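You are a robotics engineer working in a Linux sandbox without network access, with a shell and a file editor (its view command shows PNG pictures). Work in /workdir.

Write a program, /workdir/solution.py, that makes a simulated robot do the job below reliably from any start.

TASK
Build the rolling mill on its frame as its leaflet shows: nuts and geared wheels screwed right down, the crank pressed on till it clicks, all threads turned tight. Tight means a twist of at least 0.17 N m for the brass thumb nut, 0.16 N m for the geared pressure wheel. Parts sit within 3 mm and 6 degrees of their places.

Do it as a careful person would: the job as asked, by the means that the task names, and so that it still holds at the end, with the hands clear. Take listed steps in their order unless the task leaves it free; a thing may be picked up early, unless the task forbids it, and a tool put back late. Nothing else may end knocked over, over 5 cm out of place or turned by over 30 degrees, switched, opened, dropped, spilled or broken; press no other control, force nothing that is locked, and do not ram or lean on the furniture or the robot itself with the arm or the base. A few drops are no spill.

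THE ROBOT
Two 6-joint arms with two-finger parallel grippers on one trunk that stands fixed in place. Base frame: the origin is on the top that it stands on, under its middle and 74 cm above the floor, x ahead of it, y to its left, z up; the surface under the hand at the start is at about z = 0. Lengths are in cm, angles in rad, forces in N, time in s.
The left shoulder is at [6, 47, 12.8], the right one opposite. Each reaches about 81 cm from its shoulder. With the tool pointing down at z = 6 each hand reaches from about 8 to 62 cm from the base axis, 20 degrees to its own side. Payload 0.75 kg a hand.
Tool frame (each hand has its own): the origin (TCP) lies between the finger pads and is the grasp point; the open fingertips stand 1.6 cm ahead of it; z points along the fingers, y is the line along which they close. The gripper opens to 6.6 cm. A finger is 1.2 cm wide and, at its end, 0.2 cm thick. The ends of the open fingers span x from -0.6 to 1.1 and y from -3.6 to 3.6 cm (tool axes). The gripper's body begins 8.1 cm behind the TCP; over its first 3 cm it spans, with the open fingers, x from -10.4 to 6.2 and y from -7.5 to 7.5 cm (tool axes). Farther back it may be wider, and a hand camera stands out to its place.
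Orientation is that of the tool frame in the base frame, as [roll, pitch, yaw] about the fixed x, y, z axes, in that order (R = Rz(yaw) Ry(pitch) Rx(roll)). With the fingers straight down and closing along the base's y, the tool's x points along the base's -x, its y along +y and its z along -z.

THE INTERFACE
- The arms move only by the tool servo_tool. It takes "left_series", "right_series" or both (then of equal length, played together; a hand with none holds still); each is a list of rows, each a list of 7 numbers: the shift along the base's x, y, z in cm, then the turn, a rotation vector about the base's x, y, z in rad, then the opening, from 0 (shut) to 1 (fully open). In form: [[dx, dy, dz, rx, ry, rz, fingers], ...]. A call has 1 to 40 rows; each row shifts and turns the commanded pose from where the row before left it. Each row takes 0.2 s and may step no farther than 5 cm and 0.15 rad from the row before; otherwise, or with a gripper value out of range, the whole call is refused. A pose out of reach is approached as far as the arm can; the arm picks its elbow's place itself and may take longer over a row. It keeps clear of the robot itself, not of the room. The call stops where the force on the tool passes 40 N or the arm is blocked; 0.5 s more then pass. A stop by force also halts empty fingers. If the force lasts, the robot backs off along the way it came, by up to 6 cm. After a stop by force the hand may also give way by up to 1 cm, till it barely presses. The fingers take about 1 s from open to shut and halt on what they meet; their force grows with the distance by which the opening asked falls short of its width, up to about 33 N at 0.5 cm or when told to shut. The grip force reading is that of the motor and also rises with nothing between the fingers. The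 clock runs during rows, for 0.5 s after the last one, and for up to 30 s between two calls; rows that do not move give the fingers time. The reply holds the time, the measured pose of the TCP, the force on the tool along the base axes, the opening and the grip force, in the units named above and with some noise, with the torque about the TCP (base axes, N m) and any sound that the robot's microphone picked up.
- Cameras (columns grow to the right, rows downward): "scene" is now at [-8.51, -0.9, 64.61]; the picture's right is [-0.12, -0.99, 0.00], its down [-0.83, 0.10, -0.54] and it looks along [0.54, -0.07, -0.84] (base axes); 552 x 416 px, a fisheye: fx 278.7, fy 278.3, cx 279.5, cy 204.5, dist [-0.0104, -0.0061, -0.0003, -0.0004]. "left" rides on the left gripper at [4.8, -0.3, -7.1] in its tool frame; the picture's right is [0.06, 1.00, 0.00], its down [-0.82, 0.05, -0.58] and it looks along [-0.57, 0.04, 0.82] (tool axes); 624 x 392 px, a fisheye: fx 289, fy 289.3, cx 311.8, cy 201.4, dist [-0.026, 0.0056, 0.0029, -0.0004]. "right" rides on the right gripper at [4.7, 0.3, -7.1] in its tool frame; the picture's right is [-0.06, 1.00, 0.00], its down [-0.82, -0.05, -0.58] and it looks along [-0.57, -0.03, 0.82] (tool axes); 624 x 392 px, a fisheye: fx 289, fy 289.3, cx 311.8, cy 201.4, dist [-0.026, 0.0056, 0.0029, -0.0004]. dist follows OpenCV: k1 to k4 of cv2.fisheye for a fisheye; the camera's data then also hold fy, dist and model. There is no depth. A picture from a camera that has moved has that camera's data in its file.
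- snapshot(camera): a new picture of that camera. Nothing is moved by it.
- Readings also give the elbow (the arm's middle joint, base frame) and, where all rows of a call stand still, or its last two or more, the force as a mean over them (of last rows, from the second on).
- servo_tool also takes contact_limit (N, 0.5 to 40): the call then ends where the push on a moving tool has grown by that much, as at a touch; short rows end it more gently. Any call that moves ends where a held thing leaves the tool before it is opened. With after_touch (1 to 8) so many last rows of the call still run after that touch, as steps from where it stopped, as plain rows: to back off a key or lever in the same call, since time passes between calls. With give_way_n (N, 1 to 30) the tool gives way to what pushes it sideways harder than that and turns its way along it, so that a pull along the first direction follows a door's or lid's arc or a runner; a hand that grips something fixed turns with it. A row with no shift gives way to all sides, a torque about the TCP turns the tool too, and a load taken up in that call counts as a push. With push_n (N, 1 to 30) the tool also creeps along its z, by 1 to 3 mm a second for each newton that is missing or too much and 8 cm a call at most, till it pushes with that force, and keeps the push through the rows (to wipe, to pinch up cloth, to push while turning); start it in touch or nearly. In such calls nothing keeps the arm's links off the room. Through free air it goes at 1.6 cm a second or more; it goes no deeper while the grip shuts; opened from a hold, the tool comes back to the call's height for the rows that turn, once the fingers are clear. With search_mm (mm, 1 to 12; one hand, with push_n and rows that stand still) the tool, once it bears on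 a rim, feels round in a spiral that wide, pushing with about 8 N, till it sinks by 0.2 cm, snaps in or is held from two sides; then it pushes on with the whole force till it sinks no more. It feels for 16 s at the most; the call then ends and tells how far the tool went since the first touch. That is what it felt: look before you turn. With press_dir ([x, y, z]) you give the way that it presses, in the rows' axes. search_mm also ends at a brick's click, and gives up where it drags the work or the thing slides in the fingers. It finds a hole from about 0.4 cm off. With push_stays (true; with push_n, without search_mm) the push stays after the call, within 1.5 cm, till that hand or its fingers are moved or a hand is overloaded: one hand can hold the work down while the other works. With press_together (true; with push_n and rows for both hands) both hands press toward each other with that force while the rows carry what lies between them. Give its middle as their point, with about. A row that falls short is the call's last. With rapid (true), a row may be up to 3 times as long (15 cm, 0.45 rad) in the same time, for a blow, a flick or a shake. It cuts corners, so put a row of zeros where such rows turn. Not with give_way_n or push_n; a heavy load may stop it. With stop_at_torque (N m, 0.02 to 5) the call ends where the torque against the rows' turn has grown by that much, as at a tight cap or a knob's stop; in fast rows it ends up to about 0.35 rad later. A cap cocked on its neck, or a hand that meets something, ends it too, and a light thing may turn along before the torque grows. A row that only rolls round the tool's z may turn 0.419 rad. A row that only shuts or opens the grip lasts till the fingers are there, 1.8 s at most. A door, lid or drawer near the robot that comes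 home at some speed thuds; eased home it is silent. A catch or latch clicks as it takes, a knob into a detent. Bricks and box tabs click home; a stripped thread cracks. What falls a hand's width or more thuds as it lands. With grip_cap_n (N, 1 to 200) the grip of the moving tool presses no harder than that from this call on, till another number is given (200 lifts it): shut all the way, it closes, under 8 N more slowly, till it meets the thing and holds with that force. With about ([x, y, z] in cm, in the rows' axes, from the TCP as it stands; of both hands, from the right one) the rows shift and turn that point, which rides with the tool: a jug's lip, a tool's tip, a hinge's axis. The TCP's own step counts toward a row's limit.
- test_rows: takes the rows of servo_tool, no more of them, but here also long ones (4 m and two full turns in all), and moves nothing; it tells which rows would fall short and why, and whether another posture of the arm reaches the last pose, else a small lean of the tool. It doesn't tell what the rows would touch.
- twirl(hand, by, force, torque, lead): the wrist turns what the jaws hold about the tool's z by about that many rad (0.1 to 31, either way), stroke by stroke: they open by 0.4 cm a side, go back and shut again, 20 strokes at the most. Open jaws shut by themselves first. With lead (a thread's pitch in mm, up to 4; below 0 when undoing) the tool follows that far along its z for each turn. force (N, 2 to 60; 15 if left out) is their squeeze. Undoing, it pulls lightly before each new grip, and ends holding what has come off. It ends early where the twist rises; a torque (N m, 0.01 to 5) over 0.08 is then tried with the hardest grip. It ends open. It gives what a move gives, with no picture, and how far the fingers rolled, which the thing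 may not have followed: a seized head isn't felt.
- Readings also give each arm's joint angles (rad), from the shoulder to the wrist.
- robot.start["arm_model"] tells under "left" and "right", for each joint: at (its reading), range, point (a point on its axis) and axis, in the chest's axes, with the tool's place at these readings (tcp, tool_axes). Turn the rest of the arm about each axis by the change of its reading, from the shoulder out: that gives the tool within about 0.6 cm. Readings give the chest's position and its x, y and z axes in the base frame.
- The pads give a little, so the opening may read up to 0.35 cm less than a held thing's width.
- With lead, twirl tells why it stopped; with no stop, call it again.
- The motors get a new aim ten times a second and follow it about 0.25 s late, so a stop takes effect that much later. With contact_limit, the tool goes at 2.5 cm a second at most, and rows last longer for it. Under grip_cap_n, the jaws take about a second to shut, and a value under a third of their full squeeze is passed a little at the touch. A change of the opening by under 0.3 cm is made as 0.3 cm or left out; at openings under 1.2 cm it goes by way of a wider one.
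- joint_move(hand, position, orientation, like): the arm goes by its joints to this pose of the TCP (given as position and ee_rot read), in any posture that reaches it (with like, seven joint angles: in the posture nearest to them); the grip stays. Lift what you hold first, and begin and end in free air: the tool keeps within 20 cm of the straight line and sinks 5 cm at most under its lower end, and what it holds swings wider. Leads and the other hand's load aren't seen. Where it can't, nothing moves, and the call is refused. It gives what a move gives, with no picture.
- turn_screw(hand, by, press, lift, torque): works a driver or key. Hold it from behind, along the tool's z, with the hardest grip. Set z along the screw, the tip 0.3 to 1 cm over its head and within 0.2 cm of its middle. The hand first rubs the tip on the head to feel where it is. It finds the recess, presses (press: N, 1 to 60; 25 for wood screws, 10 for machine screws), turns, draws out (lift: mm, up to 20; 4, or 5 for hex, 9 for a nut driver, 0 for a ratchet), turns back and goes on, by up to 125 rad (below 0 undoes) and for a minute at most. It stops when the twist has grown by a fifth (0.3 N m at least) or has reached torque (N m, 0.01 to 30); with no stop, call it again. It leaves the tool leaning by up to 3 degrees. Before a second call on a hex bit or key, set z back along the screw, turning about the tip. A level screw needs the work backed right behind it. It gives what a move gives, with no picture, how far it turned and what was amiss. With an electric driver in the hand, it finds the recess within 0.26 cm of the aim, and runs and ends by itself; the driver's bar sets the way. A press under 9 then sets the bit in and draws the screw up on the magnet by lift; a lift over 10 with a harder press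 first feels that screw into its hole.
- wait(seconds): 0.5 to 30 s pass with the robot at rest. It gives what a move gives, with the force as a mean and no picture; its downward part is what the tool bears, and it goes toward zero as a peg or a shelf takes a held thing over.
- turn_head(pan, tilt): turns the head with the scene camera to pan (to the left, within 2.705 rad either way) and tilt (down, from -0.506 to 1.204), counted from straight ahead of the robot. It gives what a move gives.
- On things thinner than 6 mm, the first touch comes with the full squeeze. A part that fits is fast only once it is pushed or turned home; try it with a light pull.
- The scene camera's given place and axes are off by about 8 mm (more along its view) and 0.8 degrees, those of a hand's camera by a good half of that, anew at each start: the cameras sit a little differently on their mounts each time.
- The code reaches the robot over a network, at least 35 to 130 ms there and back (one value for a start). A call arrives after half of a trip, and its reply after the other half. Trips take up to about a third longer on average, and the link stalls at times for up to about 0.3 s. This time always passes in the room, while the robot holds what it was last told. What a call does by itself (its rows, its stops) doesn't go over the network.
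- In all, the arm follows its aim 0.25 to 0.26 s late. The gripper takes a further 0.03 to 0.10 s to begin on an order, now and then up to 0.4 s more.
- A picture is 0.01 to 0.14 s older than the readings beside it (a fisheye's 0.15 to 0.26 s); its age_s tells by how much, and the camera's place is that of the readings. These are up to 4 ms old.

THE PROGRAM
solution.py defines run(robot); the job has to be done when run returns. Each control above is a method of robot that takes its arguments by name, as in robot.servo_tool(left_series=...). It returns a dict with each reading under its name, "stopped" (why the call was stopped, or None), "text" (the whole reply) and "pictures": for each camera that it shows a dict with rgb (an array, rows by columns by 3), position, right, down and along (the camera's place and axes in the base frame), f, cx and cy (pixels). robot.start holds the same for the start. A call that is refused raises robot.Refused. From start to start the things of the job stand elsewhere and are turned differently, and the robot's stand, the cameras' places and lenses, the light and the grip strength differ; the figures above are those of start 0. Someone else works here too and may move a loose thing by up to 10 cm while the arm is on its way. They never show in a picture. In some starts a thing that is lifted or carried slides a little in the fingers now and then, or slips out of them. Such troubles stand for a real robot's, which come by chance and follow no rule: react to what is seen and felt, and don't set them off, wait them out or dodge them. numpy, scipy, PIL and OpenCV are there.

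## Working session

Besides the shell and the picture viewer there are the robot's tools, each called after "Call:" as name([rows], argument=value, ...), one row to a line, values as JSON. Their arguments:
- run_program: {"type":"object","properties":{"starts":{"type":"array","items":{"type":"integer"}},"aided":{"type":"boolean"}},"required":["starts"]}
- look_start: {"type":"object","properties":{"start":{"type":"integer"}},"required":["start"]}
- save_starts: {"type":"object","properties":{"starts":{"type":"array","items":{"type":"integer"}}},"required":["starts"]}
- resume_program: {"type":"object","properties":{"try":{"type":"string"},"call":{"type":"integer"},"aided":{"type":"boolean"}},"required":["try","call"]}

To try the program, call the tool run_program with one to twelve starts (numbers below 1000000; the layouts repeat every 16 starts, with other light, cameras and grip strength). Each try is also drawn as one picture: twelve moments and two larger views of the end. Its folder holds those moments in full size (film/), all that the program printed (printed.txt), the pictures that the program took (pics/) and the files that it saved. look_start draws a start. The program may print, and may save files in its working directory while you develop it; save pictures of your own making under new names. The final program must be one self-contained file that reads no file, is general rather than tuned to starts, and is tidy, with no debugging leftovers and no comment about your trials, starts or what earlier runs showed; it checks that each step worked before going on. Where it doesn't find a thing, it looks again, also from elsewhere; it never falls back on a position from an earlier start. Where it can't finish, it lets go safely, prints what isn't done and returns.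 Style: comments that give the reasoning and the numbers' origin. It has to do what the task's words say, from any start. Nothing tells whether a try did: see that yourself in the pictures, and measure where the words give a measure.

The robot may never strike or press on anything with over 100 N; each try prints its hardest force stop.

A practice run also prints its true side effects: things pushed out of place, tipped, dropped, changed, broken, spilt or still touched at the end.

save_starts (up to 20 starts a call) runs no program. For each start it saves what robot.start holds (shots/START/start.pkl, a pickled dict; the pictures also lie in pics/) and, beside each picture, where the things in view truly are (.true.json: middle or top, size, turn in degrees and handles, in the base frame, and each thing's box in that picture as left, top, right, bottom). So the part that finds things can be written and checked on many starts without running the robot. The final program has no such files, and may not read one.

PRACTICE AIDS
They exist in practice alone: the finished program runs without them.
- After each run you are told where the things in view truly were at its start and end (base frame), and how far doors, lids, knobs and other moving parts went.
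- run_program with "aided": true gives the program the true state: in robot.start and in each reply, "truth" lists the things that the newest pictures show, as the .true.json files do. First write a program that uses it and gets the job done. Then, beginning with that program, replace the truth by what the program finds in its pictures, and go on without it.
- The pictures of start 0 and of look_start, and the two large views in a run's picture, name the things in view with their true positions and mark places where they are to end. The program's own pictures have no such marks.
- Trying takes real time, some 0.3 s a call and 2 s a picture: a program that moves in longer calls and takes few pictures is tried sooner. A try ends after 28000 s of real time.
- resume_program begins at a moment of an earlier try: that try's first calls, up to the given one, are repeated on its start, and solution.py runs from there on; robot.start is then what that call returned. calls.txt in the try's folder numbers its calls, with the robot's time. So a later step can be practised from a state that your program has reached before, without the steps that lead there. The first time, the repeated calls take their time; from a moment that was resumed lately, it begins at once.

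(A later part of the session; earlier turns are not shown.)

```bash
cd /workdir/dev && cat src/d_fit.py
```

```text
from c_models import *  # DEV
# ------------------------------------------------------------------------------------------------
# Seeing: a coarse search by outline and colour, then a fit of the shape's edges to the picture.
# ------------------------------------------------------------------------------------------------
# The range of each paint in log brightness, log red/green and log green/blue, all taken against the
# colour of the mill's mat in the same camera, which cancels exposure and colour cast (9: no limit).
PAINTS = {
    "black": ((-9, -0.7), (-0.15, 0.03), (-0.19, 0.05)),
    "blue": ((-9, 0.15), (-9, -0.17), (-9, -0.3)),
    "brass": ((-0.9, 9), (-0.04, 0.28), (0.18, 9)),
    "yellow": ((-1.0, 9), (0.03, 0.27), (0.5, 9)),
    "bronze": ((-1.0, 0.3), (0.16, 0.55), (0.17, 0.75)),
    "red": ((-1.2, 9), (0.45, 9), (-0.22, 0.2)),
    "steel": ((-0.8, 9), (-0.12, 0.02), (-0.19, -0.05)),
    "white": ((-0.45, 9), (-0.11, -0.02), (-0.17, -0.03)),
    "wood": ((-0.8, 9), (0.04, 0.2), (0.07, 0.3)),
}
PAINT_BLUR = (0.3, 0.045, 0.07)    # how fast the likeness fades outside those ranges
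PAINT_INDEX = {name: i for i, name in enumerate(PAINTS)}
DIRECTIONS = 8                     # edge directions told apart in the search


def bench_colour(rgb):
    """A first guess at the mat's colour: a little warmer than the picture's lighter pixels."""
    p = rgb[::4, ::4].reshape(-1, 3).astype(float)
    p = p[p.min(1) > 0.3 * np.percentile(p.min(1), 90)]
    lo, hi = np.percentile(p.sum(1), [40, 90])
    return p[(p.sum(1) >= lo) & (p.sum(1) <= hi)].mean(0) * (1.05, 1, 0.96)


def sample(image, uv):
    uv = np.asarray(uv, np.float32)
    return cv2.remap(image, uv[..., 0], uv[..., 1], cv2.INTER_LINEAR, borderMode=cv2.BORDER_REPLICATE)


class View(Camera):
    """A picture made ready for matching. `screens` are (shape, pose in the camera's axes) in the way."""

    def __init__(self, picture, white):
        super().__init__(picture)
        self.soft = cv2.GaussianBlur(self.rgb.astype(np.float32), (0, 0), 0.6)
        self.white, self.screens, self.maps = white, [], {}

    def placed(self, T):
        other = copy.copy(self)
        other.T = T
        return other

    def inside(self, uv):
        """Which pixels lie in the picture and in the lens's image circle."""
        return ((uv > 3).all(-1) & (uv < (self.w - 4, self.h - 4)).all(-1)
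                & (np.linalg.norm(uv - self.c, axis=-1) < 0.49 * self.w))

    def shows(self, pts, others=()):
        seen = self.inside(self.project(pts))
        screens = [(shape, self.T @ X) for shape, X in self.screens]
        if seen.any():
            seen[seen] = ~hidden_by([*screens, *others], pts[seen], self.T[:3, 3])
        return seen

    def open_pixels(self, others=()):
        """A quarter-size mask of the pixels that look past the fingers and `others` to the bench."""
        uv = np.dstack(np.meshgrid(np.arange(2, self.w + 2, 4), np.arange(2, self.h + 2, 4)))
        rays = self.rays(uv.reshape(-1, 2)) @ self.T[:3, :3].T
        far = np.minimum((self.T[2, 3] - 1.3) / np.maximum(-rays[:, 2], 1e-3), 100)
        return self.shows(self.T[:3, 3] + rays * far[:, None], others).reshape(uv.shape[:2])

    def paint_maps(self):
        """For each paint, how like it each pixel is (0 to 255)."""
        if "paint" not in self.maps:
            c = np.log(self.soft / self.white.astype(np.float32) + np.float32(0.04))
            traits = (c.max(2), c[..., 0] - c[..., 1], c[..., 1] - c[..., 2])
            self.maps["paint"] = np.array([
                255 * np.exp(-0.5 * sum(((x - np.clip(x, *span)) / blur) ** 2
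                                        for x, span, blur in zip(traits, spans, PAINT_BLUR)))
                for spans in PAINTS.values()]).astype(np.uint8)
            for name in ("brass", "bronze", "steel", "white"):      # glare hides a bright paint's hue
                layer = self.maps["paint"][PAINT_INDEX[name]]
                layer[(self.soft[..., 0] > 245) & (traits[0] > 0.2) & (layer < 180)] = 180
        return self.maps["paint"]

    def edge_maps(self, slack):
        """For each direction, how clearly an edge of it passes within `slack` pixels (0 to 255)."""
        if slack not in self.maps:
            gx, gy = (cv2.Sobel(self.soft, cv2.CV_32F, a, 1 - a) / 8 for a in (1, 0))
            xx, xy, yy = (gx * gx).sum(2), (gx * gy).sum(2), (gy * gy).sum(2)
            power = xx + yy + 1e-6
            clear = power / (power + (2.5 + 0.03 * self.soft.mean(2)) ** 2)
            disc = cv2.getStructuringElement(cv2.MORPH_ELLIPSE, (2 * slack + 1, 2 * slack + 1))
            maps = []
            for a in np.arange(DIRECTIONS) * math.pi / DIRECTIONS:
                c, s = math.cos(a), math.sin(a)
                m = 255 * clear * ((xx * s * s - 2 * xy * c * s + yy * c * c) / power) ** 5
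                maps.append(cv2.GaussianBlur(cv2.dilate(m, disc), (0, 0), 0.3 + 0.5 * slack))
            self.maps[slack] = np.array(maps).astype(np.uint8)
        return self.maps[slack]

    def detail_maps(self):
        """For each paint, where it shows together with edges; the bare bench has none of those."""
        if "detail" not in self.maps:
            edges = cv2.blur(np.sort(self.edge_maps(2), 0)[-4], (7, 7)) / np.float32(90)
            self.maps["detail"] = np.array([cv2.blur(m, (7, 7)) * np.minimum(edges + 0.15, 1) for m in self.paint_maps()], np.uint8)
        return self.maps["detail"]

    def look_up(self, maps, layer, uv):
        return maps[layer, np.clip(uv[..., 1] + 0.5, 0, self.h - 1).astype(int),
                    np.clip(uv[..., 0] + 0.5, 0, self.w - 1).astype(int)] / np.float32(255)


def direction_index(d):
    return np.round(np.arctan2(d[..., 1], d[..., 0]) * (DIRECTIONS / math.pi)).astype(int) % DIRECTIONS


@functools.lru_cache(maxsize=None)
def template(kind, bearing, rise, close):
    """A fixed number of edge and face points of a kind, as seen from a direction (in 15 deg steps)."""
    shape, a, b = SHAPES[kind], math.radians(15 * bearing), math.radians(15 * rise + 7.5)
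    eye = shape.middle + (shape.radius + (12 if close else 35)) * vec(
        math.cos(a) * math.cos(b), math.sin(a) * math.cos(b), math.sin(b))
    p, t, outline = shape.seen_edges(eye)
    # Points are drawn by the length that their edge has in the picture; creases show less surely.
    share = np.cumsum(np.linalg.norm(np.cross(t, unit(eye - shape.middle)), axis=1) * np.where(outline, 1, 0.4))
    i = np.searchsorted(share, spread(0, share[-1], share[-1] / 64))
    skin, paint = shape.seen_skin(eye)
    j = spread(0, len(skin), len(skin) / 32).astype(int)
    return np.vstack([p[i], p[i] + 0.05 * t[i], skin[j]]).astype(np.float32), [PAINT_INDEX[n] for n in paint[j]]


def match(view, kind, poses, slack, mask):
    """For many poses of a kind: how well each matches the picture (0 to 1) and how much of it shows."""
    C = (inv(view.T) @ poses).astype(np.float32)
    eye = -np.einsum("mji,mj->mi", C[:, :3, :3], C[:, :3, 3]) - SHAPES[kind].middle
    far = np.linalg.norm(eye, axis=1)
    keys = np.column_stack([np.round(np.degrees(np.arctan2(eye[:, 1], eye[:, 0])) / 15) % 24,
                            np.degrees(np.arcsin(0.999 * eye[:, 2] / far)) // 15, far < 22]).astype(int)
    _, first, which = np.unique(keys @ (1, 48, 24), return_index=True, return_inverse=True)
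    points, paints = (np.array(a)[which] for a in zip(*(template(kind, *k) for k in keys[first].tolist())))
    uv = view.to_pixels(points @ C[:, :3, :3].transpose(0, 2, 1) + C[:, None, :3, 3])
    cell = np.clip(uv / 4, 0, (mask.shape[1] - 1, mask.shape[0] - 1)).astype(int)
    seen = mask[cell[..., 1], cell[..., 0]]
    edge = view.look_up(view.edge_maps(slack), direction_index(uv[:, 64:128] - uv[:, :64]), uv[:, :64])
    paint = view.look_up(view.paint_maps(), paints, uv[:, 128:])
    edge = (edge * seen[:, :64]).sum(1) / (seen[:, :64].sum(1) + 1)
    paint = (paint * seen[:, 128:]).sum(1) / (seen[:, 128:].sum(1) + 1)
    return edge * (0.15 + 0.85 * paint), seen.mean(1)


def edge_pixels(view, X, p, t):
    """Where edge points of a shape at X fall in the picture, and the edge's normal there."""
    uv = view.project(apply(X, p))
    along = view.project(apply(X, p + 0.01 * t)) - uv
    along /= np.linalg.norm(along, axis=1, keepdims=True) + 1e-12
    return uv, np.column_stack([-along[:, 1], along[:, 0]])


def steps_across(view, uv, normal, reach):
    """The three strongest colour steps on a line across each edge point: offsets (px), strengths."""
    s = np.arange(-reach - 1.5, reach + 1.6, 0.5)
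    line = uv[:, None] + s[None, :, None] * normal[:, None]
    along = np.column_stack([normal[:, 1], -normal[:, 0]])[:, None]
    left, middle, right = (sample(view.soft, line + k * along) for k in (-1.2, 0, 1.2))
    colour = (left + middle + right) / 3
    slope = np.linalg.norm(colour[:, 4:] + colour[:, 3:-1] - colour[:, 1:-3] - colour[:, :-4], axis=2) / 3
    askew = np.linalg.norm(left - right, axis=2)[:, 3:-3] / 2.4
    a, b, c = slope[:, :-2], slope[:, 1:-1], slope[:, 2:]
    offset = s[3:-3] + 0.25 * (a - c) / np.minimum(a - 2 * b + c, -1e-6)
    # A step counts by its size against the grain, which grows with brightness, and only where it
    # runs along the edge.
    grain = 2.0 + 0.025 * colour[:, 3:-3].mean(2)
    strength = np.where((b > a) & (b >= c), b * b / (b * b + grain ** 2 + 6 * askew ** 2), 0)
    best = np.argsort(-strength, axis=1)[:, :3]
    strength = np.take_along_axis(strength, best, 1)
    return np.where(strength > 0, np.take_along_axis(offset, best, 1), 99), strength


def visible_edges(view, shape, X, others):
    """The edge points that show in a view, thinned out to about one in 2.5 pixels."""
    p, t, outline = shape.seen_edges(apply(inv(X), view.T[:3, 3]))
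    uv, normal = edge_pixels(view, X, p, t)
    i = np.unique((uv // 2.5).astype(int) @ (8, 80000) + direction_index(normal), return_index=True)[1]
    i = i[view.shows(apply(X, p[i]), others)]
    return p[i], t[i], outline[i]


class Fit:
    """A shape's pose X, fitted to its edges in some views, starting from a guess.

    `cover` is the guess's covariance in the axes of `about`, and `reach` how many pixels it may be
    off. `edges` is the share of the outline that was found, and `cover` then that of the result.
    """

    def __init__(self, views, shape, X, cover, others=(), about=None, reach=6):
        self.shape, self.views, self.others = shape, views, others
        self.about = about = pose(apply(X, shape.middle)) if about is None else about
        prior = np.linalg.inv(cover)
        back, guess = inv(about), X
        for width in [w for w in (14, 9, 6, 4, 2.5, 1.6) if w <= reach * 0.7] + [1.0, 0.8]:
            seen = [(view, *visible_edges(view, shape, X, others)) for view in views]
            lines = [self._scan(view, X, p, t, outline, 2 * width + 1) for view, p, t, outline in seen if len(p) > 3]
            for _ in range(4):
                H, g, found, self.count = np.zeros((6, 6)), np.zeros(6), 0.0, 0.0
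                for view, p, trust, uv0, normal, offsets, strengths in lines:
                    pw = apply(X, p)
                    uv = view.project(pw + 1e-3 * np.vstack([0 * EX, about[:3, :3].T])[:, None])
                    G = ((uv[1:] - uv[0]) * normal).sum(2).T / 1e-3
                    J = np.hstack([G, np.cross(apply(back, pw), G)])
                    left = offsets - ((uv[0] - uv0) * normal).sum(1, keepdims=True)
                    w = strengths / (1 + (left / width) ** 2) ** 2
                    r, w = left[np.arange(len(p)), w.argmax(1)], w.max(1) * trust
                    found, self.count = found + w.sum(), self.count + trust.sum()
                    w = w / max(width, 1.2) ** 2    # neighbouring points err together
                    H, g = H + J.T @ (J * w[:, None]), g + J.T @ (w * r)
                step = np.linalg.solve(H + prior, g - prior @ untwist(back @ X @ inv(guess) @ about))
                X = about @ twist(1.2 * step) @ back @ X
        self.X, self.cover, self.edges = X, np.linalg.inv(H + prior), found / (self.count + 5)
        self.guess, self.information, self.moved = guess, H, untwist(back @ X @ inv(guess) @ about)

    def camera_alone(self, eye, floor):
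        """For a fit about the eye: where the picture alone puts it in the shape's axes, and the weight."""
        information = self.information + np.linalg.inv(doubt(5, 5, 5, 10, 10, 10))
        moved = np.linalg.solve(information, np.linalg.solve(self.cover, self.moved))
        return inv(self.guess) @ eye @ inv(twist(moved)), np.linalg.inv(2 * np.linalg.inv(information) + floor)

    @staticmethod
    def _scan(view, X, p, t, outline, reach):
        uv, normal = edge_pixels(view, X, p, t)
        return (view, p, np.where(outline, 1.0, 0.5), uv, normal, *steps_across(view, uv, normal, reach))

    def colour(self):
        """The share of the shape's visible faces that have its paint."""
        found, count = 0.0, 1.0
        for view in self.views:
            p, paint = self.shape.seen_skin(apply(inv(self.X), view.T[:3, 3]))
            p = apply(self.X, p)
            seen = view.shows(p, self.others)
            layers = np.array([PAINT_INDEX[name] for name in paint[seen]], int)
            found += view.look_up(view.paint_maps(), layers, view.project(p[seen])).sum()
            count += seen.sum()
        return found / count

    @property
    def quality(self):
        return self.edges * (0.15 + 0.85 * self.colour)


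SCATTER = np.random.default_rng(0).normal(size=(1500, 6))
SCATTER[0] = 0


def seek(view, kind, X, cover, about, mask, slack=3):
    """The best matching poses among many drawn round a guess, narrowed down in three rounds."""
    steps, root = np.zeros((1, 6)), np.linalg.cholesky(cover)
    for scale, count, reach in ((1.3, 1500, slack + 1), (0.35, 600, slack), (0.12, 300, 1)):
        steps = np.resize(steps, (count, 6)) + scale * SCATTER[:count]
        twists, poses = steps @ root.T, np.tile(np.eye(4), (count, 1, 1))
        poses[:, :3, 3], poses[:, :3, :3] = twists[:, :3], Rotation.from_rotvec(twists[:, 3:]).as_matrix()
        poses = about @ poses @ inv(about) @ X
        best = np.argsort(0.002 * (steps ** 2).sum(1) - match(view, kind, poses, reach, mask)[0])[:15]
        steps = steps[best]
    return poses[best]


def upright_poses(spots, yaws, rest):
    """Every spot (x, y) with every yaw, for a thing that rests on the bench in the pose `rest`."""
    poses = np.tile(np.array([turn(EZ, yaw) @ rest for yaw in yaws]), (len(spots), 1, 1))
    poses[:, :2, 3] += np.repeat(spots, len(yaws), 0)
    return poses


def grid(x0, x1, y0, y1, step):
    return np.array(np.meshgrid(spread(x0, x1, step), spread(y0, y1, step))).reshape(2, -1).T


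def best_apart(poses, scores, count, apart):
    """The best poses, no two of them nearer than `apart`."""
    scores, chosen = scores.copy(), []
    while len(chosen) < count and len(scores) and scores.max() > 0:
        i = int(scores.argmax())
        chosen.append((poses[i], float(scores[i])))
        scores[np.linalg.norm(poses[:, :3, 3] - poses[i, :3, 3], axis=1) < apart] = 0
    return chosen


def find_frame(view):
    """The frame in a picture of the whole bench: the one large blue thing. None if it isn't seen."""
    spots = grid(5, 65, -45, 45, 1.0)
    blue = cv2.blur(view.paint_maps()[PAINT_INDEX["blue"]], (25, 25))[None]
    spots = spots[view.look_up(blue, 0, view.project(np.column_stack([spots, np.full(len(spots), 3)]))) > 0.4]
    if not len(spots):
        return None
    poses = upright_poses(spots, range(0, 360, 6), np.eye(4))
    score, shown = match(view, "frame", poses, 2, view.open_pixels())
    fits = [Fit([view], SHAPES["frame"], X, doubt(2, 2, 1, 1, 1, 8)) for X, _ in best_apart(poses, score * shown, 3, 1.5)]
    fit = max(fits, key=lambda f: f.quality)
    return fit if fit.quality > 0.25 else None


def set_white(views):
    """Gives the views of one camera the mat's true colour, taken all round the frame."""
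    spots = np.insert(grid(-14, 16, -25, 25, 2), 2, 0, axis=1)
    seen = [(view, spots[view.shows(spots, [(SHAPES["frame"], np.eye(4))])]) for view in views]
    white = np.median(np.vstack([sample(view.soft, view.project(p)[None])[0] for view, p in seen if len(p)]), 0)
    for view in views:
        view.white, view.maps = white, {}
    return white


def nearest_views(views, point, count):
    """Of (view, mask) pairs, the nearest that show a point with some room round it."""
    chosen = []
    for view, mask in sorted(views, key=lambda pair: norm(pair[0].T[:3, 3] - point)):
        cell = np.clip(view.project(point + 1.5 * np.vstack([np.eye(3), -np.eye(3)])) / 4, 0, vec(*mask.shape[::-1]) - 1)
        if mask[cell[:, 1].astype(int), cell[:, 0].astype(int)].mean() > 0.6:
            chosen.append((view, mask))
    return chosen[:count]


def match_all(views, kind, poses, slack):
    scores, shown = np.array([match(view, kind, poses, slack, mask) for view, mask in views]).transpose(1, 0, 2)
    return (scores * shown ** 2).sum(0) / ((shown ** 2).sum(0) + 0.15)


def search(views, kind, rest, spots, tries):
    """Likely poses, best first, of a kind that lies as in `rest`, at any turn, on one of the spots.

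    `views` are (view, mask) pairs. Spots are picked where the kind's bulkiest piece shows in its
    paint from all sides, and the whole shape is then matched round each of them."""
    core = SHAPES[kind].core
    middle = apply(rest @ core.T, (core.lo + core.hi) / 2)
    rest, points = shift(*-middle[:2]) @ rest, np.insert(spots, 2, middle[2], axis=1)
    total, count = np.zeros(len(spots)), np.zeros(len(spots))
    for view, mask in views:
        uv = view.project(points)
        cell = np.clip(uv / 4, 0, vec(*mask.shape[::-1]) - 1).astype(int)
        weight = mask[cell[:, 1], cell[:, 0]] * (40 / np.linalg.norm(points - view.T[:3, 3], axis=1).clip(25)) ** 3
        total += weight * view.look_up(view.detail_maps(), PAINT_INDEX[core.paint], uv)
        count += weight
    period, found = TURN_PERIOD.get(kind, 360) if tilt_of(rest) < 1 else 360, []
    large = SHAPES[kind].radius > 5
    for X, _ in best_apart(upright_poses(spots, [0], np.eye(4)), total / (count + 0.3), tries, 3.0):
        near, (x, y), yaw = nearest_views(views, X[:3, 3] + middle[2] * EZ, 4), X[:2, 3], 0
        for span, step, yaws, slack in ((2.1 if large else 1.5, 0.6, np.arange(0, period, 12 if large else 15), 3), (0.5, 0.2, (-8, -4, 0, 4, 8), 1)):
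            if near:
                yaws = yaw + np.array(yaws if period > 1 else [0])
                local = grid(x - span, x + span, y - span, y + span, step)
                poses = upright_poses(local, yaws, rest)
                scores = match_all(near[:3 if slack > 1 else 4], kind, poses, slack)
                best = int(scores.argmax())
                (x, y), yaw = local[best // len(yaws)], yaws[best % len(yaws)]
        if near:
            found.append((float(scores[best]), poses[best], [view for view, _ in near]))
    return sorted(found, key=lambda f: -f[0])
```

```bash
cd /workdir/dev && cat src/e_arm.py src/f_cell.py
```

```text
from d_fit import *  # DEV
# ------------------------------------------------------------------------------------------------
# An arm.  All poses from here on are in the mill's axes.
# ------------------------------------------------------------------------------------------------
class Trouble(Exception):
    """A step did not work out; the text tells what was seen or felt."""


def box_points(x0, x1, y0, y1, z0, z1, gap=2.6):
    spans = (np.linspace(a, b, 1 + math.ceil((b - a) / gap)) for a, b in ((x0, x1), (y0, y1), (z0, z1)))
    return list(itertools.product(*spans))


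# The hand behind its fingers, as the other hand's camera shows it: rail, camera, and the bracket
# opposite.  The links are balls from the hand's motor to the wrist, the elbow and the shoulder.
HAND_BODY = np.array(box_points(-3, 2.8, -7.5, 7.5, -11, -8.1, 3) + box_points(4.2, 6.2, -1.1, 1.1, -9, -7)
                     + box_points(-10.4, -5.5, -2.3, 2.3, -14.5, -9.6))
LINK_RADIUS = 3.3

# How far a joint's command leads it while it moves against friction (rad): found by stepping the
# command to and fro.  A command anywhere between these two limits leaves the joint standing.
PLAY = vec(5.2, 5.0, 5.6, 1.3, 1.6, 4.8) / 1000
GIVE = vec(4, 3.9, 3.2, 10.9, 5.0, 20) / 1e5      # rad for each N cm
JOINT_STEP, ROW_SHIFT, ROW_TURN = 0.2, 3.6, 0.125     # the most for a row, with room left for PLAY

# How far the readings may be from the truth: the arm's foot, its joints' zeros, the camera's seat.
BASE_DOUBT, MOUNT_DOUBT = (1.5, 1.5, 0.2, 0.3, 0.3, 2.0), (0.45, 0.45, 0.8, 0.3, 0.3, 0.3)
JOINT_DOUBT = (1.5, 0.7, 0.7, 3, 2, 2.5)
MODEL_DOUBT = doubt(0.06, 0.06, 0.06, 0.15, 0.15, 0.15)      # what all that leaves unexplained


def reading_pose(reply, side):
    return pose(reply[side + "_position"], Rotation.from_euler("xyz", reply[side + "_ee_rot"]).as_matrix())


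class Arm:
    """Moves one arm by its joints, and learns from its own pictures where it truly is.

    The robot takes steps of the tool's commanded pose, so each row is the step between the poses of
    two sets of commanded joint angles. `q` holds the angles as they are read, and `lead` how far
    the command is ahead of them, apart from the sag under gravity.
    """

    def __init__(self, robot, side, base):
        self.robot, self.side, self.sign = robot, side, 1 if side == "left" else -1
        self.base, self.told_base, self.zeros, self.errors, self.sightings = base, base, np.zeros(6), np.zeros(18), {}
        self.mount = self.told_mount = inv(reading_pose(robot.start, side)) @ Camera(robot.start["pictures"][side]).T
        self.cover = self.prior = np.diag(np.concatenate([
            np.diag(doubt(*BASE_DOUBT)), np.radians(JOINT_DOUBT) ** 2, np.diag(doubt(*MOUNT_DOUBT))]))
        self.white = bench_colour(robot.start["pictures"][side]["rgb"])
        self.lead, self.load, self.opening, self.held = np.zeros(6), 0.0, FULL_OPENING, None
        self.read(robot.start)

    def read(self, reply):
        self.reply, self.width = reply, reply[self.side + "_gripper_width"]
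        # The position reads to 0.1 mm and the angles only to 1.5 mrad, so it refines them.
        q, T = np.delete(reply[self.side + "_joint angles"], 2), reading_pose(reply, self.side)
        J, off = jacobian(self.side, q, T), -untwist(inv(T) @ forward(self.side, q))
        self.q = q + J.T @ np.linalg.solve(J @ J.T + np.diag([25, 25, 25, 1, 1, 1]), off)
        return reply

    def tool(self, q=None):
        return self.base @ forward(self.side, (self.q if q is None else q) + self.zeros)

    def joints(self, T):
        """The readings at which the tool is truly at T; None if the arm can't work there."""
        q = inverse(self.side, inv(self.base) @ T)
        return q - self.zeros if q is not None and self.slack(q - self.zeros) > 0 else None

    @staticmethod
    def slack(q):
        """How far (rad) a posture is from the joints' stops and from a straight elbow or wrist."""
        return min((q - JOINT_MIN).min() - 0.05, (JOINT_MAX - q).min() - 0.05, q[2] - 0.48, q[4] - 0.25, 2.1 - abs(q[3]))

    def sag(self, q):
        """How far each joint hangs from its command."""
        links = link_poses(self.side, q)
        return sum(-weight * GIVE * jacobian(self.side, q, pose(links[j][:3, 3]))[2] * (np.arange(6) < j)
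                   for j, weight in ((2, 3.3), (3, 5.3), (6, 4.4 + self.load)))

    def play(self, q):
        return PLAY + 0.32 * np.abs(self.sag(q))

    def gaps(self, room, postures, opening=None, load=None):
        """For each posture, the least gap to the room; `load` is a (shape, pose in the tool's axes)."""
        links = link_poses(self.side, np.atleast_2d(postures) + self.zeros)
        hand = [Fingers(self.width if opening is None else opening).hull(), HAND_BODY]
        if load:
            hand.append(apply(load[1], load[0].skin[::len(load[0].skin) // 70]))
        hand = np.vstack(hand)
        shoulder, elbow, wrist, tcp = (links[j][:, None, :3, 3] for j in (1, 2, 3, 6))
        chain = [a + (b - a) * np.array(shares)[:, None] for a, b, shares in (
            (wrist, tcp, (0.15, 0.3)), (elbow, wrist, np.linspace(0, 1, 8)), (shoulder, elbow, (0.4, 0.6, 0.8)))]
        points = np.concatenate([hand @ links[6][:, :3, :3].transpose(0, 2, 1) + tcp] + chain, 1)
        radii = np.where(np.arange(points.shape[1]) < len(hand), 0, LINK_RADIUS)
        return room.gaps(apply(self.base, points), radii).min(1)

    def send(self, postures, leads, rest=0, **options):
        """One row for each posture, commanded with its lead, then `rest` rows that stand still."""
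        commands = [q - self.sag(q) + lead for q, lead in zip([self.q, *postures], [self.lead, *leads])]
        poses, rows, fingers = forward(self.side, commands), [], float(np.clip(self.opening / FULL_OPENING, 0, 1))
        for A, B in zip(poses, poses[1:]):
            step = np.concatenate([B[:3, 3] - A[:3, 3], log_rot(B @ inv(A))])
            n = max(1, math.ceil(norm(step[:3]) / 4.9), math.ceil(norm(step[3:]) / 0.148))
            rows += [(step / n).tolist() + [fingers]] * n
        rows += [[0.0] * 6 + [fingers]] * rest
        for i in range(0, len(rows), 40):
            reply = self.read(self.robot.servo_tool(**{self.side + "_series": rows[i:i + 40]}, **options))
            if reply["stopped"]:
                self.lead = np.zeros(6)     # a stop puts the command back to about where the tool is
                return reply
        self.lead = commands[-1] + self.sag(self.q) - self.q
        return reply

    def follow(self, postures, rest=0, free=True, **options):
        """Goes through postures with friction made up for. Joints with nowhere to go are left slack."""
        steps = np.diff([self.q, *postures], axis=0)
        travel, play = np.abs(steps).sum(0), self.play(postures[-1])
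        leads = np.sign(steps) * play * (travel > 0.2 * play)
        reply = self.send(postures, leads, rest, **options)
        if free and not reply["stopped"]:
            # A joint that has just moved freely trails by its play; the rest of its error lies in
            # where the command is thought to be, and is put right by saying so.
            last = np.abs(np.where(np.cumprod(leads[::-1] == leads[-1], 0), steps[::-1], 0).sum(0))
            self.lead = np.where(last > 2 * play + 0.004, leads[-1], np.clip(self.lead, -play, play))
        return reply

    def paced(self, corners):
        """Postures along straight lines in joint space, one to a row, easing in and out of corners."""
        postures = []
        for a, b in zip([self.q, *corners], corners):
            poses = forward(self.side, np.linspace(a, b, 9))
            rows = max(np.abs(b - a).max() / JOINT_STEP, *(
                8 * max(norm(B[:3, 3] - A[:3, 3]) / ROW_SHIFT, math.radians(angle_between(A, B)) / ROW_TURN)
                for A, B in zip(poses, poses[1:])))
            pace = np.cumsum([0.4] + [1] * math.ceil(rows - 1.1) + [0.5, 0.2])
            postures += [a + (b - a) * s / pace[-1] for s in pace]
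        return postures

    def line(self, T, step, start=None):
        """Postures that take the tool straight to T, `step` cm to a row."""
        A = self.tool(start)
        n = max(1, math.ceil(max(norm(T[:3, 3] - A[:3, 3]), angle_between(A, T) / 4) / step))
        postures = [inverse(self.side, inv(self.base) @ blend(A, T, (i + 1) / n)) for i in range(n)]
        if any(q is None or self.slack(q - self.zeros) < -0.12 for q in postures):
            raise Trouble(f"the {self.side} arm can't follow that line")
        return [q - self.zeros for q in postures]

    def grip(self, opening, **options):
        self.opening = opening
        return self.send([self.q], [self.lead], **options)

    def picture(self):
        """A new picture, placed where the arm's model has the camera."""
        view = View(self.robot.snapshot(camera=self.side)["pictures"][self.side], self.white)
        view.screens, view.q = [(Fingers(self.width), inv(self.mount))], self.q
        return view.placed(self.tool() @ self.mount)

    def sensitivity(self, q):
        """How the camera's pose, in its own axes, depends on the 18 errors of the arm's model."""
        eye = self.tool(q) @ self.mount
        return np.hstack([adjoint(inv(eye)), jacobian(self.side, q + self.zeros, inv(self.base) @ eye), np.eye(6)])

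    def calibrate(self):
        """Least squares for those errors over all sightings; those that disagree count for little."""
        for _ in range(3):
            A, b = np.linalg.inv(self.prior), -np.linalg.solve(self.prior, self.errors)
            for q, eye, weight in self.sightings.values():
                H, told = (np.eye(18)[12:], self.mount) if q is None else (self.sensitivity(q), self.tool(q) @ self.mount)
                off = untwist(inv(told) @ eye)
                surprise = off @ np.linalg.solve(np.linalg.inv(weight) + H @ self.cover @ H.T, off)
                G = H.T @ weight / (1 + (surprise / 25) ** 2)
                A, b = A + G @ H, b + G @ off
            self.errors = self.errors + np.linalg.solve(A, b)
            self.base, self.zeros = twist(self.errors[:6]) @ self.told_base, self.errors[6:12]
            self.mount = self.told_mount @ twist(self.errors[12:])
        self.cover = np.linalg.inv(A)

    def place_by_frame(self, view, others):
        """The view, placed by the frame's edges in it, which also improves the model; else None."""
        self.base = twist(self.errors[:6]) @ self.told_base
        view = view.placed(self.tool(view.q) @ self.mount)
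        frame, X, H = SHAPES["frame"], np.eye(4), self.sensitivity(view.q)
        if view.shows(frame.skin[::25]).mean() < 0.3:
            return None
        cover = 2 * (H @ self.cover @ H.T + MODEL_DOUBT)
        far = norm(view.T[:3, 3] - frame.middle)
        pixels = view.f[0] * math.sqrt(np.trace(cover[:3, :3]) / far ** 2 + np.trace(cover[3:, 3:]))
        if pixels > 6:
            X = seek(view, "frame", X, cover, view.T, view.open_pixels(others))[0]
        fit = Fit([view], frame, X, cover, others, view.T, reach=9)
        log("frame", self.side, "px", pixels, "edges", fit.edges, "n", fit.count, "moved", untwist(shift(z=-10) @ fit.X @ shift(z=10)) * DEG)  # DEV
        if fit.edges < 0.3 or fit.count < 60:
            return None
        # One sighting is kept for each neighbourhood of postures, since those err together.
        self.sightings[tuple(np.round(view.q / 0.25))] = (view.q, *fit.camera_alone(view.T, MODEL_DOUBT))
        self.calibrate()
        view = view.placed(inv(fit.X) @ view.T)
        self.base = view.T @ inv(self.tool(view.q) @ self.mount) @ self.base     # exact for moves from here
        return view

    def place_by_fingers(self, views):
        """Finds the camera's seat on the hand: the open fingers are what stays dark in all views."""
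        light = np.sort([view.rgb for view in views], 0)[-4:-1].mean(0)
        view = View({**self.robot.start["pictures"][self.side], "rgb": light.astype(np.uint8)}, self.white)
        view.T, fingers = self.mount, Fingers(self.width)
        p, t, _ = fingers.seen_edges(None)
        dark = (light.mean(2) < 0.42 * self.white.mean()).astype(np.uint8)
        away = cv2.distanceTransform(dark, cv2.DIST_L2, 3) + cv2.distanceTransform(1 - dark, cv2.DIST_L2, 3)
        shifts = box_points(-1.3, 1.3, -1.3, 1.3, -2.2, 2.2, 0.17) @ view.T[:3, :3].T
        best = shifts[np.minimum(sample(away, view.project(p + shifts[:, None])), 10).mean(1).argmin()]
        fit = Fit([view], fingers, pose(best), doubt(*MOUNT_DOUBT), about=view.T)
        log("fingers", self.side, fit.edges, untwist(inv(view.T) @ fit.X @ view.T) * DEG)  # DEV
        if fit.edges < 0.5:
            raise Trouble(f"the {self.side} camera does not show its own fingers")
        self.sightings["fingers"] = (None, *fit.camera_alone(view.T, doubt(0.02, 0.02, 0.03, 0.1, 0.1, 0.2)))
        self.calibrate()
        for view in views:
            view.screens = [(fingers, inv(self.mount))]


from e_arm import *  # DEV
# ------------------------------------------------------------------------------------------------
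# The workplace: what lies where, and how an arm gets about in it.
# ------------------------------------------------------------------------------------------------
# What is looked for: how many there are, at what height they stand, and the least quality of a fit
# that counts as a find (wrong places reach about 0.15).  Plain, bright things are looked for last,
# when the places of all others can be left out.
KIT = {"guard": (1, 0, 0.25), "tee": (1, 2.78, 0.25), "bridge": (1, 0, 0.22), "crank": (1, 0, 0.2),
       "rolls": (1, 0, 0.17), "holder": (1, 0, 0.27), "shoe": (2, 0, 0.2), "spacer": (2, 0, 0.2),
       "saddle": (2, 0, 0.2), "nut": (2, 0, 0.3), "wheel": (2, 0.2, 0.17), "guide": (1, 0, 0.2)}

# Room that the hands keep out of: the leaflet, which leans back behind the mat, and the next job
# along the bench, with its own leaflet and the small things in front of it.
KEEP_OUT = [([box(0, 9, -21.5, 21, 0, 31, None)], shift(20.3) @ turn(EY, 31)),
            ([box(-8, 16, -53, -41, 0, 27, None), box(19, 45, -90, -45, 0, 28, None),
              box(-16, 5, -60, -35, 0, 4, None)], np.eye(4))]
ROBOT_FEET = [rod(6.5, 0, 8, None, -2, 0), rod(5, 0, 70, None, -3.5, 0)] + [rod(10, 0, 9, None, 6, s * 47) for s in SIGNS]

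# The left hand's first pictures (the right hand's are mirrored): the point looked at, the bearing of
# the look, the fingers' lean out of the vertical, and the distance.  The close ones are for the frame.
SURVEY = [((-3, 24, 0), -90, 5, 38), ((-15, 12, 0), -125, 5, 37), ((0, 0, 8), -100, 15, 26), ((0, 0, 8), -55, 38, 30),
          ((5, 10, 0), -15, 12, 38), ((14, 22, 0), -65, 0, 37), ((12, 2, 0), -100, 5, 38)]
VIEW_CHANGES = sorted(itertools.product((0, 10, -10, 20, 30, 40), (0, 20, -20, 45, -45, 80, -80), (1, 1.15, 1.35, 1.7)),
                      key=lambda c: (c[0] / 15) ** 2 + (c[1] / 35) ** 2 + (c[2] - 1) ** 2 * 25)
TRAVEL_GAP = 2.2        # the tool strays up to about 1.2 cm from its path at speed


class Thing:
    """Something on the bench at X (None: not known). In a hand, `hold` is its pose in the tool's axes."""

    def __init__(self, kind, X=None):
        self.kind, self.shape, self.X, self.hold, self.fitted = kind, SHAPES[kind], X, None, False

    @property
    def middle(self):
        return apply(self.X, self.shape.middle)


class Cell:
    def __init__(self, robot):
        self.robot = robot
        picture = robot.start["pictures"]["scene"]
        fit = find_frame(View(picture, bench_colour(picture["rgb"])))
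        if fit is None:
            raise Trouble("the mill's frame is not to be seen")
        self.base = inv(flat(*fit.X[:2, 3], yaw_of(fit.X)))
        self.arms = [Arm(robot, side, self.base) for side in ("left", "right")]
        self.things = [Thing("frame", np.eye(4))] + [Thing(kind) for kind in IN_CRADLE] + [
            Thing(kind) for kind, (count, _, _) in KIT.items() for _ in range(count) if kind != "rolls"]
        self.parked = set()

    def placed(self, *but):
        """(shape, pose) of all known things but those."""
        return [(t.shape, t.X) for t in self.things if t.X is not None and t not in but]

    def room(self, *but, beside=None, more=()):
        """What there is to keep clear of, without those things; with the arm `beside`, if given."""
        placed = [(shape.prisms, X) for shape, X in self.placed(*but)] + KEEP_OUT + [(ROBOT_FEET, self.base), *more]
        if beside:
            links = link_poses(beside.side, beside.q + beside.zeros)
            placed += [([box(-10.4, 6.2, -7.5, 7.5, -22, TIP, None)], beside.base @ links[6]),
                       ([box(-4, 4, -4, 4, -3, FOREARM + 3, None)], beside.base @ links[2])]
        return Room(placed)

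    def other(self, arm):
        return self.arms[arm is self.arms[0]]

    # ---- getting about ----

    def go(self, arm, goal, more=()):
        """Takes an arm to a posture by the quickest of a set of ways that keeps clear of everything."""
        if self.other(arm) not in self.parked and not np.array_equal(goal, self.rest_posture(arm)):
            self.park(self.other(arm), more)
        self.parked.discard(arm)
        room, load = self.room(arm.held, beside=self.other(arm), more=more), arm.held and (arm.held.shape, arm.held.hold)
        ends = np.array([arm.q, goal])
        end_gaps, end_places = arm.gaps(room, ends, load=load), forward(arm.side, ends)[:, :3, 3]

        def is_clear(corners):
            for a, b in zip([arm.q, *corners], corners):
                postures = np.linspace(a, b, 3 + int(np.abs((b - a) * (45, 45, 35, 20, 20, 10)).max() / 1.5))
                way = np.linalg.norm(forward(arm.side, postures)[:, None, :3, 3] - end_places, axis=2)
                need = np.minimum((end_gaps + 0.3 * way).min(1), TRAVEL_GAP) - 0.25
                if (arm.gaps(room, postures, load=load) < need).any():
                    return False
            return True

        def length(corners):
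            return np.linalg.norm(np.diff([arm.q, *corners], axis=0) * (3, 3, 2, 1.5, 1.5, 1), axis=1).sum() + 0.25 * len(corners)

        def vias(q):
            return [[]] + [[arm.raised(q, up)] for up in (4, 9, 15, 22)]

        middles = [[]] + [[arm.raised(ends.mean(0), up)] for up in (6, 14, 24)]
        ways = [a + m + b + [goal] for a in vias(arm.q) for m in middles for b in vias(goal)]
        detours = [[arm.raised(arm.q, 5), arm.raised(ends.mean(0), 12) + 0.3 * d, arm.raised(goal, 5), goal] for d in SCATTER[:150]]
        for corners in sorted(ways, key=length) + sorted(detours, key=length):
            if all(arm.slack(q) > -0.1 for q in corners) and is_clear(corners):
                log("go", arm.side, len(corners), arm.tool(goal)[:3, 3])  # DEV
                return self.move(arm, arm.paced(corners))
        raise Trouble(f"the {arm.side} arm has no clear way")

    def move(self, arm, postures, **options):
        """A move through free air, which nothing ought to stop."""
        reply = arm.follow(postures, **options)
        if arm.held:
            arm.held.X = arm.tool() @ arm.held.hold
        if reply["stopped"]:
            raise Trouble(f"the {arm.side} arm was stopped: {reply['stopped']}")

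    @staticmethod
    def rest_posture(arm):
        return inverse(arm.side, shift(26, 38 * arm.sign, 33) @ turn(EZ, -50 * arm.sign) @ turn(EY, -8) @ DOWN)

    def park(self, arm, more=()):
        if arm not in self.parked:
            self.go(arm, self.rest_posture(arm), more)
            self.parked.add(arm)

    # ---- looking ----

    def look(self, arm):
        """A new picture from a hand, placed by the frame where enough of that shows."""
        if arm.held:
            arm.held.X = arm.tool() @ arm.held.hold
        view = arm.picture()
        view = arm.place_by_frame(view, self.placed(self.things[0])) or view.placed(arm.tool() @ arm.mount)
        SEEN.append((len(self.robot.calls) - 1, view.T, arm.mount, arm.width))  # DEV
        return view

    def aim(self, arm, target, bearing, lean, distance, more=()):
        """Brings a hand's camera to look at a point, as nearly in that way as it can; False if not."""
        room = self.room(arm.held, more=more)
        for more_lean, aside, farther in VIEW_CHANGES:
            R = turn(EZ, bearing + aside) @ turn(EY, -lean - more_lean) @ DOWN
            # The point is put 15 degrees off the picture's middle, away from the fingers.
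            q = arm.joints(pose(target - apply(R @ arm.mount, distance * farther * vec(0, -0.26, 0.97))) @ R)
            if q is not None and arm.gaps(room, q)[0] > TRAVEL_GAP + 0.3:
                self.go(arm, q, more)
                return True
        return False

    def free_spots(self, spots, but=()):
        """Those of the spots where a loose thing could stand."""
        points = np.insert(spots, 2, 0.9, axis=1)
        on_bench = (apply(inv(self.base), points)[:, 0] > -8) & (spots[:, 0] < 34)
        return spots[on_bench & (self.room(*but).gaps(points) > 0.85)]

    def survey(self):
        """Pictures from all round with each hand, to calibrate the arms and to find the parts."""
        unknown = [([box(-60, 60, -80, 80, 0, STUD_TOP, None)], np.eye(4))]     # nothing loose is taller
        views = []
        for arm in self.arms[::-1]:
            own = []
            for (x, y, z), bearing, lean, distance in SURVEY:
                if self.aim(arm, vec(x, y * arm.sign, z), bearing * arm.sign, lean, distance, unknown):
                    own.append(arm.picture())
            views += self.calibrate(arm, own)
        self.find_parts(views)
        for x, y in itertools.product((-22, 14), (26, 0, -26)):
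            arm = self.arms[y + inv(self.base)[1, 3] < 0]
            if any(t.X is None for t in self.things) and self.aim(arm, vec(x, y, 0), -60 * arm.sign, -10, 33, unknown):
                views.append(self.look(arm))
                self.find_parts(views)

    @staticmethod
    def calibrate(arm, views):
        arm.white = set_white(views)
        arm.place_by_fingers(views)
        for view in sorted(views, key=lambda v: norm(v.T[:3, 3])):
            arm.place_by_frame(view, ())
        views = [arm.place_by_frame(view, ()) or view.placed(arm.tool(view.q) @ arm.mount) for view in views]
        if len(arm.sightings) < 4:
            raise Trouble(f"the {arm.side} camera can't make out the frame")
        arm.white = set_white(views)
        return views

    def find_parts(self, views):
        """Looks in the views for each thing whose place is not known, standing as it was laid out."""
        masked = [(view, view.open_pixels([(SHAPES["frame"], np.eye(4))])) for view in views]
        for kind, (_, height, least) in KIT.items():
            pieces = IN_CRADLE if kind == "rolls" else {kind: np.eye(4)}
            if all(t.X is not None for t in self.things if t.kind in pieces):
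                continue
            holder = [t for t in self.things if t.kind == "holder" and height > 0]
            spots = self.free_spots(grid(-38, 34, -42, 50, 0.6), holder)
            guesses = search(masked, kind, shift(z=height), spots, 16 if kind in ("wheel", "guide") else 9)[:4]
            fits = [Fit(near, SHAPES[kind], X, doubt(0.5, 0.5, 0.3 if kind == "wheel" else 0.1, 0.2, 0.2, 5), self.placed())
                    for _, X, near in guesses]
            log("find", kind, *(f"{g[0]:.2f}/{f.quality:.2f}({f.X[0, 3]:.0f},{f.X[1, 3]:.0f})" for g, f in zip(guesses, fits)))  # DEV
            for fit in sorted(fits, key=lambda f: -f.quality):
                twice = any(norm(t.X[:2, 3] - fit.X[:2, 3]) < 2.2 for t in self.things if t.kind == kind and t.X is not None)
                for piece, X in pieces.items():
                    missing = [t for t in self.things if t.kind == piece and t.X is None]
                    if missing and fit.quality > least and not twice:
                        missing[0].X = fit.X @ X
```

```bash
cd /workdir/dev && cat build.py devhead.py rec.py dv.py fake.py t21.py mos.py; ls /workdir /workdir/runs 2>/dev/null
```

```text
import sys,glob,os
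def build(extra=None,final=False,upto=None):
    out=[]
    for f in sorted(glob.glob('/workdir/dev/src/[a-z]_*.py')):
        if upto and os.path.basename(f)[0]>upto: continue
        L=[]
        for l in open(f).read().split('\n'):
            if l.endswith('# DEVHEAD'):
                if not final: L.append(open('/workdir/dev/devhead.py').read())
            elif l.endswith('# DEV'):
                if not final and not l.startswith('from '): L.append(l)
            else: L.append(l)
        out.append('\n'.join(L).strip('\n'))
    s='\n\n\n'.join(out)+'\n'
    for e in extra or []: s+='\n\n'+open(e).read()
    open('/workdir/solution.py','w').write(s);compile(s,'s','exec');print(len(s.split('\n')),'lines')
if __name__=='__main__':
    a=sys.argv[1:]
    build([x for x in a if x.endswith('.py')],'final' in a)
import pickle, sys
np.set_printoptions(precision=2, suppress=True, linewidth=200)
LOG = []
def log(*a):
    LOG.append(" ".join(f"{x:.2f}" if isinstance(x, (float, np.floating)) else str(x) for x in a))
    if ECHO: print(LOG[-1])
ECHO = False
DEG = np.array([1, 1, 1, 57.3, 57.3, 57.3])
SEEN = []
class Recorder:
    """DEV: records all calls."""
    def __init__(s, robot):
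        s.r = robot; s.start = robot.start; s.Refused = robot.Refused; s.calls = [("start", {}, s.pack(robot.start))]; s.t0 = time.time(); s.c0 = time.process_time(); s.t = 0; s.np = 0
    def pack(s, r):
        r = dict(r); r["pictures"] = {c: {**p, "rgb": cv2.imencode(".png", p["rgb"])[1]} for c, p in r.get("pictures", {}).items()}; return r
    def __getattr__(s, name):
        def f(**kw):
            try: r = getattr(s.r, name)(**kw)
            except s.Refused as e:
                log("REFUSED", name, e); raise
            s.calls.append((name, kw, s.pack(r))); s.t = r.get("time_s", s.t)
            if name == "snapshot": s.np += 1; log(f"#{len(s.calls)-1} snap {kw['camera']} t={s.t}")
            else:
                extra = [l for l in r["text"].split("\n") if l and not l.startswith(("left_", "right_", "chest", "head pan", "time_s", "left joints", "right joints"))]
                if extra or r["stopped"]: log(f"#{len(s.calls)-1} {name} t={s.t}", r["stopped"], "|", " / ".join(extra))
            return r
        return f
    def save(s, **more):
        pickle.dump(dict(calls=s.calls, **more), open("rec.pkl", "wb")); open("log.txt", "w").write("\n".join(LOG) + "\n")
        print(f"sim {s.t} real {time.time()-s.t0:.0f} cpu {time.process_time()-s.c0:.0f} calls {len(s.calls)} pics {s.np} at {time.strftime('%H:%M:%S')}")
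import sys; sys.path.insert(0,'/workdir/dev/src')
import glob,os,importlib
globals().update({k:v for k,v in vars(importlib.import_module(os.path.basename(sorted(glob.glob("/workdir/dev/src/[a-z]_*.py"))[-1])[:-3])).items() if not k.startswith("__")})
from mos import *
np.set_printoptions(precision=2,suppress=True,linewidth=170)
def start(s): return pickle.load(open(f'/workdir/shots/{s}/start.pkl','rb'))
COL=[(0,0,255),(0,255,0),(255,0,255),(255,128,0),(0,255,255)]
def over(v,items,z=1,box=None,others=(),flip=True):
    im=(255*(v.rgb[:,:,::-1]/255.)**0.8).astype(np.uint8);x0,y0,x1,y1=box or (0,0,v.w,v.h)
    im=cv2.warpAffine(im,np.array([[z,0,-x0*z],[0,z,-y0*z]],float),(int((x1-x0)*z),int((y1-y0)*z)),flags=cv2.INTER_CUBIC)
    for k,(sh,X) in enumerate(items):
        p=visible_edges(v,sh,X,[o for j,o in enumerate(items) if j!=k]+list(others))[0]
        for u in ((v.project(apply(X,p))-[x0,y0])*z).round().astype(int):
            if 0<=u[0]<im.shape[1] and 0<=u[1]<im.shape[0]: im[u[1]:u[1]+(2 if z>2 else 1),u[0]:u[0]+(2 if z>2 else 1)]=COL[k%5]
    return np.ascontiguousarray(im[::-1,::-1]) if flip else im
def rec(run,st):
    d=pickle.load(open(f'/workdir/runs/{int(run):03d}_start{st}/rec.pkl','rb'))
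    return d
def pic(r,c=None):
    p=r['pictures'][c or list(r['pictures'])[0]]
    return {**p,'rgb':cv2.imdecode(p['rgb'],1)}
def unpack(r): return {**r,'pictures':{c:pic(r,c) for c in r['pictures']}}
class Replay:
    def __init__(s,run,st):
        s.d=rec(run,st);s.C=s.d['calls'];s.start=unpack(s.C[0][2])
    def view(s,arm,i):
        j=i
        while 'time_s' not in s.C[j][2] or arm.side+'_position' not in s.C[j][2]: j-=1
        arm.read(s.C[j][2]);s.i=i;return arm.picture()
    def snapshot(s,camera): return unpack(s.C[s.i][2])
NAMES={'saddle':'saddle','drive':'drive roll','spacer':'spacer','top roll':'top roll','shoe':'shoe','bridge':'bridge','tee':'tee','guard':'guard','guide':'guide','nut':'nut','wheel':'wheel'}
def truth(r,base=np.eye(4)):
    out=[]
    for t in r.get('truth',[]):
        k=[v for n,v in NAMES.items() if n in t['name']]
        if not k: continue
        k=k[0];yaw=t['yaw']+(0 if 'roll' in k else -90 if k in('bridge','tee') else 90);sh=SHAPES[k]
        out.append((k,base@pose(t['centre'])@turn(EZ,yaw)@pose(-sh.middle+(0.15*EZ if k=='nut' else 0))))
    return out
# kinematic stand-in to catch slips in the code
import pickle,numpy as np,sys,importlib.util
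sp=importlib.util.spec_from_file_location('sol','/workdir/solution.py');S=importlib.util.module_from_spec(sp);sp.loader.exec_module(S)
from scipy.spatial.transform import Rotation
class R:
    class Refused(Exception): pass
    def __init__(s,n):
        s.start=pickle.load(open(f'/workdir/shots/{n}/start.pkl','rb'));s.T={h:S.reading_pose(s.start,h) for h in('left','right')};s.r=dict(s.start);s.r['pictures']={};s.r['text']='';s.r['stopped']=None
    def servo_tool(s,**kw):
        for h in s.T:
            for r in kw.get(h+'_series',[]):
                assert S.norm(r[:3])<=5 and S.norm(r[3:6])<=.15
                s.T[h]=S.pose(s.T[h][:3,3]+r[:3],S.exp_rot(r[3:6])@s.T[h][:3,:3]);s.r['time_s']+=.2
            s.r[h+'_position']=s.T[h][:3,3].tolist();s.r[h+'_ee_rot']=Rotation.from_matrix(s.T[h][:3,:3]).as_euler('xyz');s.r[h+'_joint angles']=np.insert(S.inverse(h,s.T[h]),2,0)
        s.r['time_s']+=.6;return dict(s.r)
    def snapshot(s,camera): return dict(pictures={camera:s.start['pictures'][camera]})
import os;os.chdir('/tmp')
for n in map(int,sys.argv[1:]):
    S.LOG.clear();S.run(R(n));print(n,[l for l in S.LOG if l.startswith('no view')])
from dv import *
import a_geom
for st in (0,3,4,14):
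    R=Replay(7,st);c=Cell(R);V=[];a_geom.ECHO=False;t=time.time()
    for arm in c.arms: V+=c.calibrate(arm,[R.view(arm,i) for s,i,q in R.d['views'] if s==arm.side])
    a_geom.ECHO=True;print('start',st,time.time()-t)
    c.find_parts(V);print(time.time()-t)
    b=inv(c.arms[0].base)[1,3]
    for k,X in truth(R.start,shift(-32,-round((b-3)/10)*10-3)):
        e=min([(norm(t.X[:3,3]-X[:3,3]),abs(wrap(yaw_of(t.X)-yaw_of(X),TURN_PERIOD.get(k,360)))) for t in c.things if t.kind==k and t.X is not None]+[(99,0)])
        if e[0]>.25 or (e[1]>2 and k!='wheel'): print('BAD',k,X[:3,3],e)
import pickle,sys,cv2,numpy as np,re,glob
def load(run):
    return pickle.load(open(glob.glob(f'/workdir/runs/{int(run):03d}_*/shots.pkl')[0],'rb'))
def mosaic(ims,cols,out='/workdir/pics/a.png'):
    h=max(i.shape[0] for i in ims);w=max(i.shape[1] for i in ims)
    ims=[cv2.copyMakeBorder(i,0,h-i.shape[0],0,w-i.shape[1],cv2.BORDER_CONSTANT) for i in ims]
    while len(ims)%cols: ims.append(ims[0]*0)
    cv2.imwrite(out,np.vstack([np.hstack(ims[i:i+cols]) for i in range(0,len(ims),cols)]))
def label(im,t):
    im=np.ascontiguousarray(im)
    cv2.putText(im,t,(3,13),0,0.45,(0,0,0),3);cv2.putText(im,t,(3,13),0,0.45,(0,255,255),1);return im
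/workdir:
dev
pics
runs
shots
solution.py
start0

/workdir/runs:
002_start1
003_start0
004_start0
005_start0
006_start0
007_start0
007_start14
007_start3
007_start4
008_start1
008_start2
008_start5
```

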